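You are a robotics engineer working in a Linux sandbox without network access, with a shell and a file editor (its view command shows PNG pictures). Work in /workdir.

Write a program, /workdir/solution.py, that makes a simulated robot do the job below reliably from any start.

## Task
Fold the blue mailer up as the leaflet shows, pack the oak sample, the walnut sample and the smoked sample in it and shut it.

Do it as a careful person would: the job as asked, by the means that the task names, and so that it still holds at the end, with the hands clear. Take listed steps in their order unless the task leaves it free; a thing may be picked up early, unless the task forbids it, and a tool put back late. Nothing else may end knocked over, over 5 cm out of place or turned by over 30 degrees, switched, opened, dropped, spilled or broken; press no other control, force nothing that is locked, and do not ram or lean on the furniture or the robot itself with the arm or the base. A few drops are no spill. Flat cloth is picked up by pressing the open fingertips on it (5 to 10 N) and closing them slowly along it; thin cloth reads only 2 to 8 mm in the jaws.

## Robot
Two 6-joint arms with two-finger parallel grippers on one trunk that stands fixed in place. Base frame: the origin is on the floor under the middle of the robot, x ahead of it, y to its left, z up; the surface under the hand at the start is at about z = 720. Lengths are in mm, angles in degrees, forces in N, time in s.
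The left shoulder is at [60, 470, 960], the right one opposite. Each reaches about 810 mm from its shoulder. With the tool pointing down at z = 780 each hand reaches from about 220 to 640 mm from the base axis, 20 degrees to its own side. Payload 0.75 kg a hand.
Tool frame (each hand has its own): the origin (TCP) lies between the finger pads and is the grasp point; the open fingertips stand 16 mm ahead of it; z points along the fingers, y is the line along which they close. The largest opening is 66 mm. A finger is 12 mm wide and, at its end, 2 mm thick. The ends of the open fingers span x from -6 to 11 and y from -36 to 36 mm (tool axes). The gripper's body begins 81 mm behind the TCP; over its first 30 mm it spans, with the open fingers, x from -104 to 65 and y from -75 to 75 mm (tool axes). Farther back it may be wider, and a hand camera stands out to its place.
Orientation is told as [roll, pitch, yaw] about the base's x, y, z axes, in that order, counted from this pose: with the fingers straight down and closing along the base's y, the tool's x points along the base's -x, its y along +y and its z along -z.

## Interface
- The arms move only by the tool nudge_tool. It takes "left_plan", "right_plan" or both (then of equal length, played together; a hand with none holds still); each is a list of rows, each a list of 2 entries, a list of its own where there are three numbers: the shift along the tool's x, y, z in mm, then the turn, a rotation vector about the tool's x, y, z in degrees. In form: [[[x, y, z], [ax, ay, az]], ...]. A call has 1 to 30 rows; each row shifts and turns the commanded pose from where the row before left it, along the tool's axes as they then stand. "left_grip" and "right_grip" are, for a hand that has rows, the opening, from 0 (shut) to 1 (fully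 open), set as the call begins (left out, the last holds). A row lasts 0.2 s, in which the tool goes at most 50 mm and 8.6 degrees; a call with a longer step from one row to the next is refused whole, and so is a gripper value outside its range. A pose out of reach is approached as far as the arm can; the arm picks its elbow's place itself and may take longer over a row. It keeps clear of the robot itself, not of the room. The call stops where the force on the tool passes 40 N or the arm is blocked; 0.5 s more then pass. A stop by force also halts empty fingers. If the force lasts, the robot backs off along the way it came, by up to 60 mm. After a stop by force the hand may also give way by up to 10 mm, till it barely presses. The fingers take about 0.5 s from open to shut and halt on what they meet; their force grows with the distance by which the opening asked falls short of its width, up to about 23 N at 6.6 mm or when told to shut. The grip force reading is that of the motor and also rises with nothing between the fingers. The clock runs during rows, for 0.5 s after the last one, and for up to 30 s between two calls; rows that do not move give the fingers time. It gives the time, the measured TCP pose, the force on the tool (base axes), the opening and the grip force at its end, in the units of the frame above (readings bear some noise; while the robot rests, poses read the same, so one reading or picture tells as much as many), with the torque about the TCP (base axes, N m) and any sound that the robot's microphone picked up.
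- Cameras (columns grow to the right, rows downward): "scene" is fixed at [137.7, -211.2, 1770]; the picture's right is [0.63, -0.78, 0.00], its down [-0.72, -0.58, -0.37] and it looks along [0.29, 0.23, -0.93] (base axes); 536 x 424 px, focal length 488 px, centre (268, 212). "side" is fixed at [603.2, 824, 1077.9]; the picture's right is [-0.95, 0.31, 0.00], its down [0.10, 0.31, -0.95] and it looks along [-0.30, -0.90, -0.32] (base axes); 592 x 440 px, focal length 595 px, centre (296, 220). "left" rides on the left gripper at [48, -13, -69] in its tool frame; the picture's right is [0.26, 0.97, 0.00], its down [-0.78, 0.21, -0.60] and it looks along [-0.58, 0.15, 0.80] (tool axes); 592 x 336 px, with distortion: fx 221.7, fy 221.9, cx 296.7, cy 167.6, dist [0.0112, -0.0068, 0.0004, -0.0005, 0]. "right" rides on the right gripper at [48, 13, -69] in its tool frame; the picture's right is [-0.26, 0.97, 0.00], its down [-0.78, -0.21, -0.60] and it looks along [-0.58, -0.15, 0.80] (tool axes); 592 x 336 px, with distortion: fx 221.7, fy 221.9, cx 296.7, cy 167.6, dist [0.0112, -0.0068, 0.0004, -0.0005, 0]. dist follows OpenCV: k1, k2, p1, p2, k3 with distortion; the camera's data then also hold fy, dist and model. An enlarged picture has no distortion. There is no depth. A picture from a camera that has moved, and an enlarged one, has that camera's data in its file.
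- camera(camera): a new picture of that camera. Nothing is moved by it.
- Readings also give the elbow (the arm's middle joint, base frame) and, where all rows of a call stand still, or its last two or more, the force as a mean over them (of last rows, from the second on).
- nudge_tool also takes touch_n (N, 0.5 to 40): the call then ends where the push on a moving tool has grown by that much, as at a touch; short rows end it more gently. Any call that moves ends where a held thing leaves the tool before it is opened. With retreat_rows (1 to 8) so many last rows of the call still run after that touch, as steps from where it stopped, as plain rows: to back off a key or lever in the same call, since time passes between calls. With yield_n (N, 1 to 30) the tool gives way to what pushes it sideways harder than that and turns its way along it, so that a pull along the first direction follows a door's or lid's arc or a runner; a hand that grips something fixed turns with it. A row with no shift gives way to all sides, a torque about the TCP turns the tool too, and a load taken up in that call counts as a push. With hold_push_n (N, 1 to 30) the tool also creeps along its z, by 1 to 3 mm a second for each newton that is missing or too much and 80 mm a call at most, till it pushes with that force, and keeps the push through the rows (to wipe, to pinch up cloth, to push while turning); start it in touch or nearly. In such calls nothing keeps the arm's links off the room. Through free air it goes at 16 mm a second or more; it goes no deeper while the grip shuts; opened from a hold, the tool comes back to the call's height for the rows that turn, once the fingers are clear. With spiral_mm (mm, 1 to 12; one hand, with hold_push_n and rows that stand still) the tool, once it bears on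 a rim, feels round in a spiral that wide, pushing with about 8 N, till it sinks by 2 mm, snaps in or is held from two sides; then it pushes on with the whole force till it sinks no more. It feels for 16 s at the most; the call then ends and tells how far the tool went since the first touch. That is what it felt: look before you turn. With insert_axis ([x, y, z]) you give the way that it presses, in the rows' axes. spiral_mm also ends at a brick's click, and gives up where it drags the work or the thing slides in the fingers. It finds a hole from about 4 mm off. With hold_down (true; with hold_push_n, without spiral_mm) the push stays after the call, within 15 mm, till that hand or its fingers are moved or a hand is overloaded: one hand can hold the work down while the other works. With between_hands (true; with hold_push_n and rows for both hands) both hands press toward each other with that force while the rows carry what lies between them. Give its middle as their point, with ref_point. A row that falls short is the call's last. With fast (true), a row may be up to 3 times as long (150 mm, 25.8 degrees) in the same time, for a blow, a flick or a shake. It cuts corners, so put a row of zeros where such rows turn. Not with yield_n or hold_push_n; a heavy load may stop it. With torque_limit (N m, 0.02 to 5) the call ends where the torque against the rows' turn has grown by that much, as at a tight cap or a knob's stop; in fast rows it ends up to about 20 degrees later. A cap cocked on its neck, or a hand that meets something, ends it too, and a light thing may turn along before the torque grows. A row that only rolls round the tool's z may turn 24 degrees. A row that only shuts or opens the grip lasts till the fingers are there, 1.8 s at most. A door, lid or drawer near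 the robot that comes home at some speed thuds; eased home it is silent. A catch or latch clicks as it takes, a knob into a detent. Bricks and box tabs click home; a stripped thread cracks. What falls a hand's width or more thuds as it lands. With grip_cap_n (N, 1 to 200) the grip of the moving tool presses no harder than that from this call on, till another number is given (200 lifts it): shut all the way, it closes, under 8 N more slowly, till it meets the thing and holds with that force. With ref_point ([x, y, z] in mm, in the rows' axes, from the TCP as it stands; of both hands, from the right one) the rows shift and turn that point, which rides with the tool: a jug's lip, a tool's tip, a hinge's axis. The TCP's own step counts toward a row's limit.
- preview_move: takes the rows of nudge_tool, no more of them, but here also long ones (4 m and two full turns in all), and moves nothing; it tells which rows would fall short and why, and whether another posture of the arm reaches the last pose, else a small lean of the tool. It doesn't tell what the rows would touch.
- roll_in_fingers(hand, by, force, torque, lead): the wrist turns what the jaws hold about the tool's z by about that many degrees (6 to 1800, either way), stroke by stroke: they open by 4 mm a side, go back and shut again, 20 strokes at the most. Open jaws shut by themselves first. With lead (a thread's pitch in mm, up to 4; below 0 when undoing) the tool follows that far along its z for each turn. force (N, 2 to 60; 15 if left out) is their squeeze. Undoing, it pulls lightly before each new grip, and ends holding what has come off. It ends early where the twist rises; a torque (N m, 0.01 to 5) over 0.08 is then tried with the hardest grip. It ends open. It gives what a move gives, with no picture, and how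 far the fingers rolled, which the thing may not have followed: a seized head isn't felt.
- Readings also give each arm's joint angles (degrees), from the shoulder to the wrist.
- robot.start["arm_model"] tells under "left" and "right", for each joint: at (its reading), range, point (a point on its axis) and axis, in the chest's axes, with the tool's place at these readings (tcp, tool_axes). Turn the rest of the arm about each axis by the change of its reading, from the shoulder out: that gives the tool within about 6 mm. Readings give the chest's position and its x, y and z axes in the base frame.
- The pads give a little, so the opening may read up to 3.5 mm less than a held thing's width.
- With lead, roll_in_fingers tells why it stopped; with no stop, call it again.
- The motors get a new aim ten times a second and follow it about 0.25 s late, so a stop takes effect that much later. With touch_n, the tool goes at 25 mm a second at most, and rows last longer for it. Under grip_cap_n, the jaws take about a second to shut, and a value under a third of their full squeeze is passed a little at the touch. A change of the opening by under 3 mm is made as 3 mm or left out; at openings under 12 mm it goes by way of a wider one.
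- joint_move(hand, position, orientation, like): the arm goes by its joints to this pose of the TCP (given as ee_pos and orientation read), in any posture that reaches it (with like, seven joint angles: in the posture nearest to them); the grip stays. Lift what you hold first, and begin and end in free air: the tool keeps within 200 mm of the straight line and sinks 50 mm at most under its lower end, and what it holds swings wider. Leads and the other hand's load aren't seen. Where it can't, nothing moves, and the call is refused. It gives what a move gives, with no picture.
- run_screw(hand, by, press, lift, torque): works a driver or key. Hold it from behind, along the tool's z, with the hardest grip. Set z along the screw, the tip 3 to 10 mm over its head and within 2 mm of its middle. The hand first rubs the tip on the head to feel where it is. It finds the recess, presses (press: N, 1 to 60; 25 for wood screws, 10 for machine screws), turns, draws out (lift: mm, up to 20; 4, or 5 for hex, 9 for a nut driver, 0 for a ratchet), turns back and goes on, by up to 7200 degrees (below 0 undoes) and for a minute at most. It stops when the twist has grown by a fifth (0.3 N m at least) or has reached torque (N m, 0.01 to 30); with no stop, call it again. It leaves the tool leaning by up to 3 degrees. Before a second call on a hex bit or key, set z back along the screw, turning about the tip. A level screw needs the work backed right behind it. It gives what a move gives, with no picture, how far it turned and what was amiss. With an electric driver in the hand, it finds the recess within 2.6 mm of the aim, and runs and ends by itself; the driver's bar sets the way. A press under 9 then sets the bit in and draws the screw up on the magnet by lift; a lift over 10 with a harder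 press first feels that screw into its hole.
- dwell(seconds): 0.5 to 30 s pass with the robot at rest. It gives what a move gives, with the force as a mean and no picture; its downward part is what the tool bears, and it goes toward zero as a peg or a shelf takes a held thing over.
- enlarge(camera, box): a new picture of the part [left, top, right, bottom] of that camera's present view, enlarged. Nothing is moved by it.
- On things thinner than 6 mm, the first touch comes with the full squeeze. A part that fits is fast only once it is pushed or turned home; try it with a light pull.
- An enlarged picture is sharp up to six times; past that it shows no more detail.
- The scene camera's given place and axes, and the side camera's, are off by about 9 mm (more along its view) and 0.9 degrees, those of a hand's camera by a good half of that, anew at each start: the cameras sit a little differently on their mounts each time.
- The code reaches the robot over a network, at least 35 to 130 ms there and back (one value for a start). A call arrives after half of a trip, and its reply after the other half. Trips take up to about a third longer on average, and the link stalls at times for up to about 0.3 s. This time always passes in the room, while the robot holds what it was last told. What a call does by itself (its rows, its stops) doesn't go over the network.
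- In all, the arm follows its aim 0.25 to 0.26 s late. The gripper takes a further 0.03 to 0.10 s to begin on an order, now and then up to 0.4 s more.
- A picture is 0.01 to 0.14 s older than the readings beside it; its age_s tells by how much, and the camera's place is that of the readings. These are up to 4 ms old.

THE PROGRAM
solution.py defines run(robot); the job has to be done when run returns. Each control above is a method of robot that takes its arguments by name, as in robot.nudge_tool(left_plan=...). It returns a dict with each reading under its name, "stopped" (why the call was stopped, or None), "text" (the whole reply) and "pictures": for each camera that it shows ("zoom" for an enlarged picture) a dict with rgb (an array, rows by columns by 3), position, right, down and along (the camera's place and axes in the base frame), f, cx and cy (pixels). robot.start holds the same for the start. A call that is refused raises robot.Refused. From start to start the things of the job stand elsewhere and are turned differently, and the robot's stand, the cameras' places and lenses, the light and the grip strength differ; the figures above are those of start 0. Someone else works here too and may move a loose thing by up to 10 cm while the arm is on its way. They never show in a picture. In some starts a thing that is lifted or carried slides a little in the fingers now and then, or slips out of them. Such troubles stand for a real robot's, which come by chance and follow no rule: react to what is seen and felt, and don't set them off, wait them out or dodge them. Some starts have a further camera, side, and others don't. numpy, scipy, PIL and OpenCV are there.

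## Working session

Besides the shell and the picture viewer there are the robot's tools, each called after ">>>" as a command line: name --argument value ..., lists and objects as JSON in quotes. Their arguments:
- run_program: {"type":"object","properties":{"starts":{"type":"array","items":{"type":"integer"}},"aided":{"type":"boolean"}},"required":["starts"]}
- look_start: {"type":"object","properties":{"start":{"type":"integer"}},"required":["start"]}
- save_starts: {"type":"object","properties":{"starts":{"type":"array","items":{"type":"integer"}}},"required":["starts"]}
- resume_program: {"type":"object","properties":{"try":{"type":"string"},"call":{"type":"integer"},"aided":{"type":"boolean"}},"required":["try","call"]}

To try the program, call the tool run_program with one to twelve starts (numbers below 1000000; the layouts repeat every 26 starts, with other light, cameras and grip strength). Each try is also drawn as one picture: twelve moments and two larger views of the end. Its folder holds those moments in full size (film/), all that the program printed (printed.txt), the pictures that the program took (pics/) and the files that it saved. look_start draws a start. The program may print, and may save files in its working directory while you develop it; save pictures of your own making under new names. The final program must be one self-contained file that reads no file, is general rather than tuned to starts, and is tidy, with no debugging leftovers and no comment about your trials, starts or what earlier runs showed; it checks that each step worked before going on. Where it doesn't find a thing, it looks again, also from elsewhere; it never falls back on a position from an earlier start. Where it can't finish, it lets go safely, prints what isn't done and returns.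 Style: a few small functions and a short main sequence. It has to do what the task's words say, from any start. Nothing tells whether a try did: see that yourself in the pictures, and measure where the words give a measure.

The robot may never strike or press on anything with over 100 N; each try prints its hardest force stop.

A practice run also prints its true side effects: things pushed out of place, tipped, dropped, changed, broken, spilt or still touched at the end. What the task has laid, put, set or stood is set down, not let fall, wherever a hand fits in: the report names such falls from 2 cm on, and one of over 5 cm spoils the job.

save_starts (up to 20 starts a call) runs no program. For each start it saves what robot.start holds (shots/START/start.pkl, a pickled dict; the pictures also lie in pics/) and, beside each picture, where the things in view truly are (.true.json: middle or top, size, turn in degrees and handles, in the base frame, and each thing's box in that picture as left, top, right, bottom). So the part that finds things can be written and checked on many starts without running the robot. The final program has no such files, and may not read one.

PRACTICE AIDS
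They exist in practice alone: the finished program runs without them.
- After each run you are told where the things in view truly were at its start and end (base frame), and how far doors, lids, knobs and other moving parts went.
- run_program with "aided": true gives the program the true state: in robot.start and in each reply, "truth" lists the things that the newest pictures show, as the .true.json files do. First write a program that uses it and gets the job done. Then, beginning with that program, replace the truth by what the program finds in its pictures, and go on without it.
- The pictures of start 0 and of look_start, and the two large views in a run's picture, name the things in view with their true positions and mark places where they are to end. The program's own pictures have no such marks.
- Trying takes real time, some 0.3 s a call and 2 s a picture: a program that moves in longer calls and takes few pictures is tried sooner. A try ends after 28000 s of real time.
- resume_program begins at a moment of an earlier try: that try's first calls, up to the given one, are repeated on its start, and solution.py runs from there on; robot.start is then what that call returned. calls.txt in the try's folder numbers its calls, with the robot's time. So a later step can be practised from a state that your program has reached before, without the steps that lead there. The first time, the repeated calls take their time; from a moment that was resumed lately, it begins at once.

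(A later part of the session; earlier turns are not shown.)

```bash
cd /workdir; for s in 26 28 30 32 33 35 36 40 55 68; do echo "--- $s"; awk '/step 2 /{p=1} /step 5 /{p=0} p' runs/053_start$s/log.txt | grep -E "snap hold|PRINT|hold err|right (lift|crease)|T\(" | awk '/right (lift|crease)/{printf "\n%s %s:",$4,$5; n=1; next} /hold err/{next} /snap hold/{ $1="";$2="";$3=""; printf " HOLD%s",$0; next} /PRINT/{printf " STOP"; next} n{ printf " REST %s",$0; n=0}' | tr -s ' ' | sed 's/ tilt 0//g'; echo; done
```

```text
--- 26

lift_back 0: HOLD T(303,-12,-89.0) bw=83 lid=9 rlw=16 REST T(303,-12,-89.0) bw=42
lift_front 0: HOLD T(386,-7,-90.0) bw=38 fw=104 REST T(386,-7,-90.0) bw=38 fw=59
crease_front 0: HOLD T(389,-8,-89.0) bw=38 fw=150 lfe=-34 rfe=-34 REST T(389,-8,-89.0) bw=38 fw=88 lfe=-14 rfe=-14
crease_back 0: HOLD T(370,-7,-90.0) lfe=-14 lid=5 rfe=-14 rlw=7 HOLD T(370,-7,-90.0) bw=150 fw=85 lbe=-33 rbe=-33 rfe=-14 rlw=4 REST T(368,-8,-91.0) bw=89 fw=85 lbe=-15 lfe=-14 rlw=5
--- 28

lift_back 0: HOLD T(308,-8,-90.0) bw=83 lid=9 rlw=14 REST T(308,-8,-90.0) bw=42
lift_front 0: HOLD T(390,-3,-89.0) bw=38 fw=101 REST T(390,-3,-89.0) bw=38 fw=57
crease_front 0: HOLD T(396,-3,-88.0) bw=38 fw=149 lfe=-30 rfe=-30 REST T(396,-3,-88.0) bw=38 fw=88 lfe=-12 rfe=-12
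crease_back 0: HOLD T(372,-2,-90.0) lfe=-12 lid=5 rfe=-12 rlw=3 HOLD T(371,-2,-90.0) bw=149 fw=87 lbe=-29 rbe=-29 rfe=-12 REST T(370,-2,-90.0) bw=88 fw=87 lbe=-13 lfe=-12
--- 30

lift_back 0: HOLD T(303,-13,-91.0) bw=83 lid=9 rlw=14 REST T(303,-13,-91.0) bw=42
lift_front 0: HOLD T(382,-7,-90.0) bw=38 fw=102 REST T(382,-7,-90.0) bw=38 fw=58
crease_front 0: HOLD T(388,-7,-88.0) bw=38 fw=148 lfe=-28 rfe=-28 REST T(388,-7,-88.0) bw=38 fw=88 lfe=-12 rfe=-12
crease_back 0: HOLD T(365,-4,-90.0) lfe=-11 lid=5 rfe=-11 rlw=3 HOLD T(365,-4,-90.0) bw=149 fw=86 lbe=-31 rbe=-31 rfe=-11 REST T(362,-5,-91.0) bw=88 fw=86 lbe=-14 lfe=-11
--- 32

lift_back 0: HOLD T(317,-5,-91.0) bw=83 lid=9 rlw=13 REST T(317,-5,-91.0) bw=42
lift_front 0: HOLD T(402,-2,-90.0) bw=39 fw=100 REST T(402,-2,-90.0) bw=39 fw=56
crease_front 0: HOLD T(408,-1,-88.0) bw=39 fw=149 lfe=-28 rfe=-28 REST T(408,-1,-88.0) bw=39 fw=88 lfe=-12 rfe=-12
crease_back 0: HOLD T(381,2,-90.0) lfe=-12 lid=5 rfe=-12 rlw=3 HOLD T(381,2,-91.0) bw=149 fw=86 lbe=-32 rbe=-32 rfe=-12 REST T(380,1,-91.0) bw=89 fw=86 lbe=-14 lfe=-12
--- 33

lift_back 0: HOLD T(314,-16,-91.0) bw=82 lid=9 rlw=15 REST T(314,-16,-91.0) bw=42
lift_front 0: STOP REST T(395,-5,-89.0) bw=38
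lift_front 1: HOLD T(404,-1,-84.0) bw=38 REST T(404,-1,-84.0) bw=38
lift_front 2: HOLD T(409,1,-81.0) bw=38 REST T(409,1,-81.0) bw=38
lift_front 3: HOLD T(415,3,-77.0) bw=38 REST T(415,3,-77.0) bw=38
lift_front 4: HOLD T(420,4,-74.0) bw=38 REST T(420,4,-74.0) bw=38
lift_front 5: HOLD T(426,7,-70.0) bw=38 REST T(426,7,-70.0) bw=38 STOP
--- 35

lift_back 0: HOLD T(305,-13,-91.0) bw=83 lid=9 rlw=16 REST T(305,-13,-91.0) bw=42
lift_front 0: HOLD T(392,-7,-90.0) bw=39 fw=100 REST T(392,-7,-90.0) bw=39 fw=56
crease_front 0: HOLD T(395,-9,-89.0) bw=38 fw=151 lfe=-37 rfe=-37 REST T(395,-9,-89.0) bw=38 fw=89 lfe=-16 rfe=-16
crease_back 0: HOLD T(371,-7,-91.0) lfe=-16 lid=5 rfe=-16 rlw=8 HOLD T(370,-7,-91.0) bw=154 fw=76 lbe=-49 lid=-4 rbe=-49 rfe=-16 rlw=4 REST T(369,-7,-91.0) bw=92 fw=75 lbe=-23 lfe=-16 rlw=4
--- 36

lift_back 0: HOLD T(309,-8,-91.0) bw=82 lid=9 rlw=15 REST T(309,-8,-91.0) bw=42
lift_front 0: STOP REST T(387,-5,-90.0) bw=38
lift_front 1: STOP REST T(391,-3,-88.0) bw=38
lift_front 2: HOLD T(392,-3,-87.0) bw=38 fw=98 REST T(392,-3,-87.0) bw=38 fw=55
crease_front 0: HOLD T(403,-1,-84.0) bw=38 fw=142 lfe=-12 rfe=-12 REST T(403,-1,-84.0) bw=38 fw=84
crease_front 1: HOLD T(403,-1,-84.0) bw=38 fw=161 lfe=-72 rfe=-72 REST T(403,-1,-84.0) bw=38 fw=95 lfe=-36 rfe=-36
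crease_back 0: HOLD T(370,-3,-89.0) lfe=-36 lid=5 rfe=-36 rlw=4 HOLD T(369,-3,-89.0) bw=154 fw=80 lbe=-48 lid=-5 rbe=-48 rfe=-36 REST T(366,-3,-90.0) bw=91 fw=80 lbe=-22 lfe=-36
--- 40

lift_back 0: HOLD T(308,-12,-90.0) bw=83 lid=9 rlw=15 REST T(308,-12,-90.0) bw=42
lift_front 0: STOP REST T(389,-3,-88.0) bw=39
lift_front 1: HOLD T(392,-1,-86.0) bw=39 fw=95 REST T(391,-1,-86.0) bw=39 fw=53
crease_front 0: HOLD T(392,-1,-86.0) bw=39 fw=153 lfe=-44 rfe=-44 REST T(392,-1,-86.0) bw=39 fw=90 lfe=-19 rfe=-19
crease_back 0: HOLD T(366,-4,-89.0) lfe=-19 lid=5 rfe=-19 rlw=4 HOLD T(366,-4,-89.0) bw=157 fw=72 lbe=-58 lid=-6 rbe=-58 rfe=-19 REST T(364,-5,-90.0) bw=93 fw=72 lbe=-28 lfe=-19
--- 55

lift_back 0: HOLD T(311,-11,-92.0) bw=83 lid=8 rlw=16 REST T(311,-11,-92.0) bw=42
lift_front 0: STOP REST T(395,-5,-90.0) bw=39
lift_front 1: HOLD T(401,-3,-87.0) bw=38 fw=94 REST T(401,-3,-87.0) bw=38 fw=53
crease_front 0: HOLD T(431,6,-77.0) bw=38 fw=76 REST T(431,6,-77.0) bw=38 fw=55
crease_front 1: HOLD T(458,18,-69.0) bw=38 fw=76 REST T(458,18,-69.0) bw=38 fw=58
crease_front 2: HOLD T(461,20,-68.0) bw=38 fw=159 lfe=-66 rfe=-66 REST T(461,20,-68.0) bw=38 fw=93 lfe=-31 rfe=-31
crease_back 0: HOLD T(378,-4,-89.0) lfe=-31 lid=4 rfe=-31 rlw=8 HOLD T(378,-4,-89.0) bw=153 fw=80 lbe=-46 lid=-4 rbe=-46 rfe=-30 rlw=3 REST T(374,-5,-90.0) bw=91 fw=79 lbe=-21 lfe=-30 rlw=5
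--- 68

lift_back 0: HOLD T(313,-14,-92.0) bw=84 lid=9 rlw=9 REST T(313,-14,-92.0) bw=43
lift_front 0: HOLD T(396,-4,-87.0) bw=39 fw=97 REST T(396,-4,-87.0) bw=39 fw=55
crease_front 0: HOLD T(406,-3,-85.0) bw=39 fw=148 lfe=-26 rfe=-26 REST T(406,-3,-85.0) bw=39 fw=87 lfe=-10
crease_back 0: HOLD T(373,-7,-89.0) lfe=-10 lid=5 rfe=-10 rlw=3 HOLD T(373,-7,-89.0) bw=152 fw=81 lbe=-40 rbe=-40 rfe=-10 REST T(371,-7,-89.0) bw=90 lbe=-18 lfe=-10
```

```bash
cd /workdir; ls runs/053_start27 | grep -v -E "^(ck_|look_|v[0-9])"; sed -n 140,170p runs/053_start27/calls.txt | cut -c1-200
```

```text
calls.txt
film
film.png
log.txt
pics
printed.txt
solution.py
start_1798345126928.pkl
survey_64.pkl
140 305.4 s camera
141 312.2 s nudge_tool
142 313.4 s nudge_tool
143 314.2 s nudge_tool
144 315.0 s nudge_tool
145 315.8 s nudge_tool
146 316.5 s nudge_tool
147 317.9 s nudge_tool
148 319.0 s nudge_tool
149 319.0 s enlarge
150 319.1 s camera
151 326.3 s nudge_tool
152 327.7 s nudge_tool
153 328.4 s nudge_tool
154 329.2 s nudge_tool
155 330.0 s nudge_tool
156 331.2 s nudge_tool
157 332.2 s nudge_tool
158 334.4 s nudge_tool
159 336.7 s nudge_tool
160 337.7 s nudge_tool
161 338.6 s nudge_tool
162 340.0 s nudge_tool
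163 341.0 s nudge_tool
164 343.0 s nudge_tool
165 345.2 s nudge_tool
166 349.6 s nudge_tool
167 349.7 s enlarge
168 349.8 s camera
169 356.7 s nudge_tool
170 358.3 s nudge_tool
```

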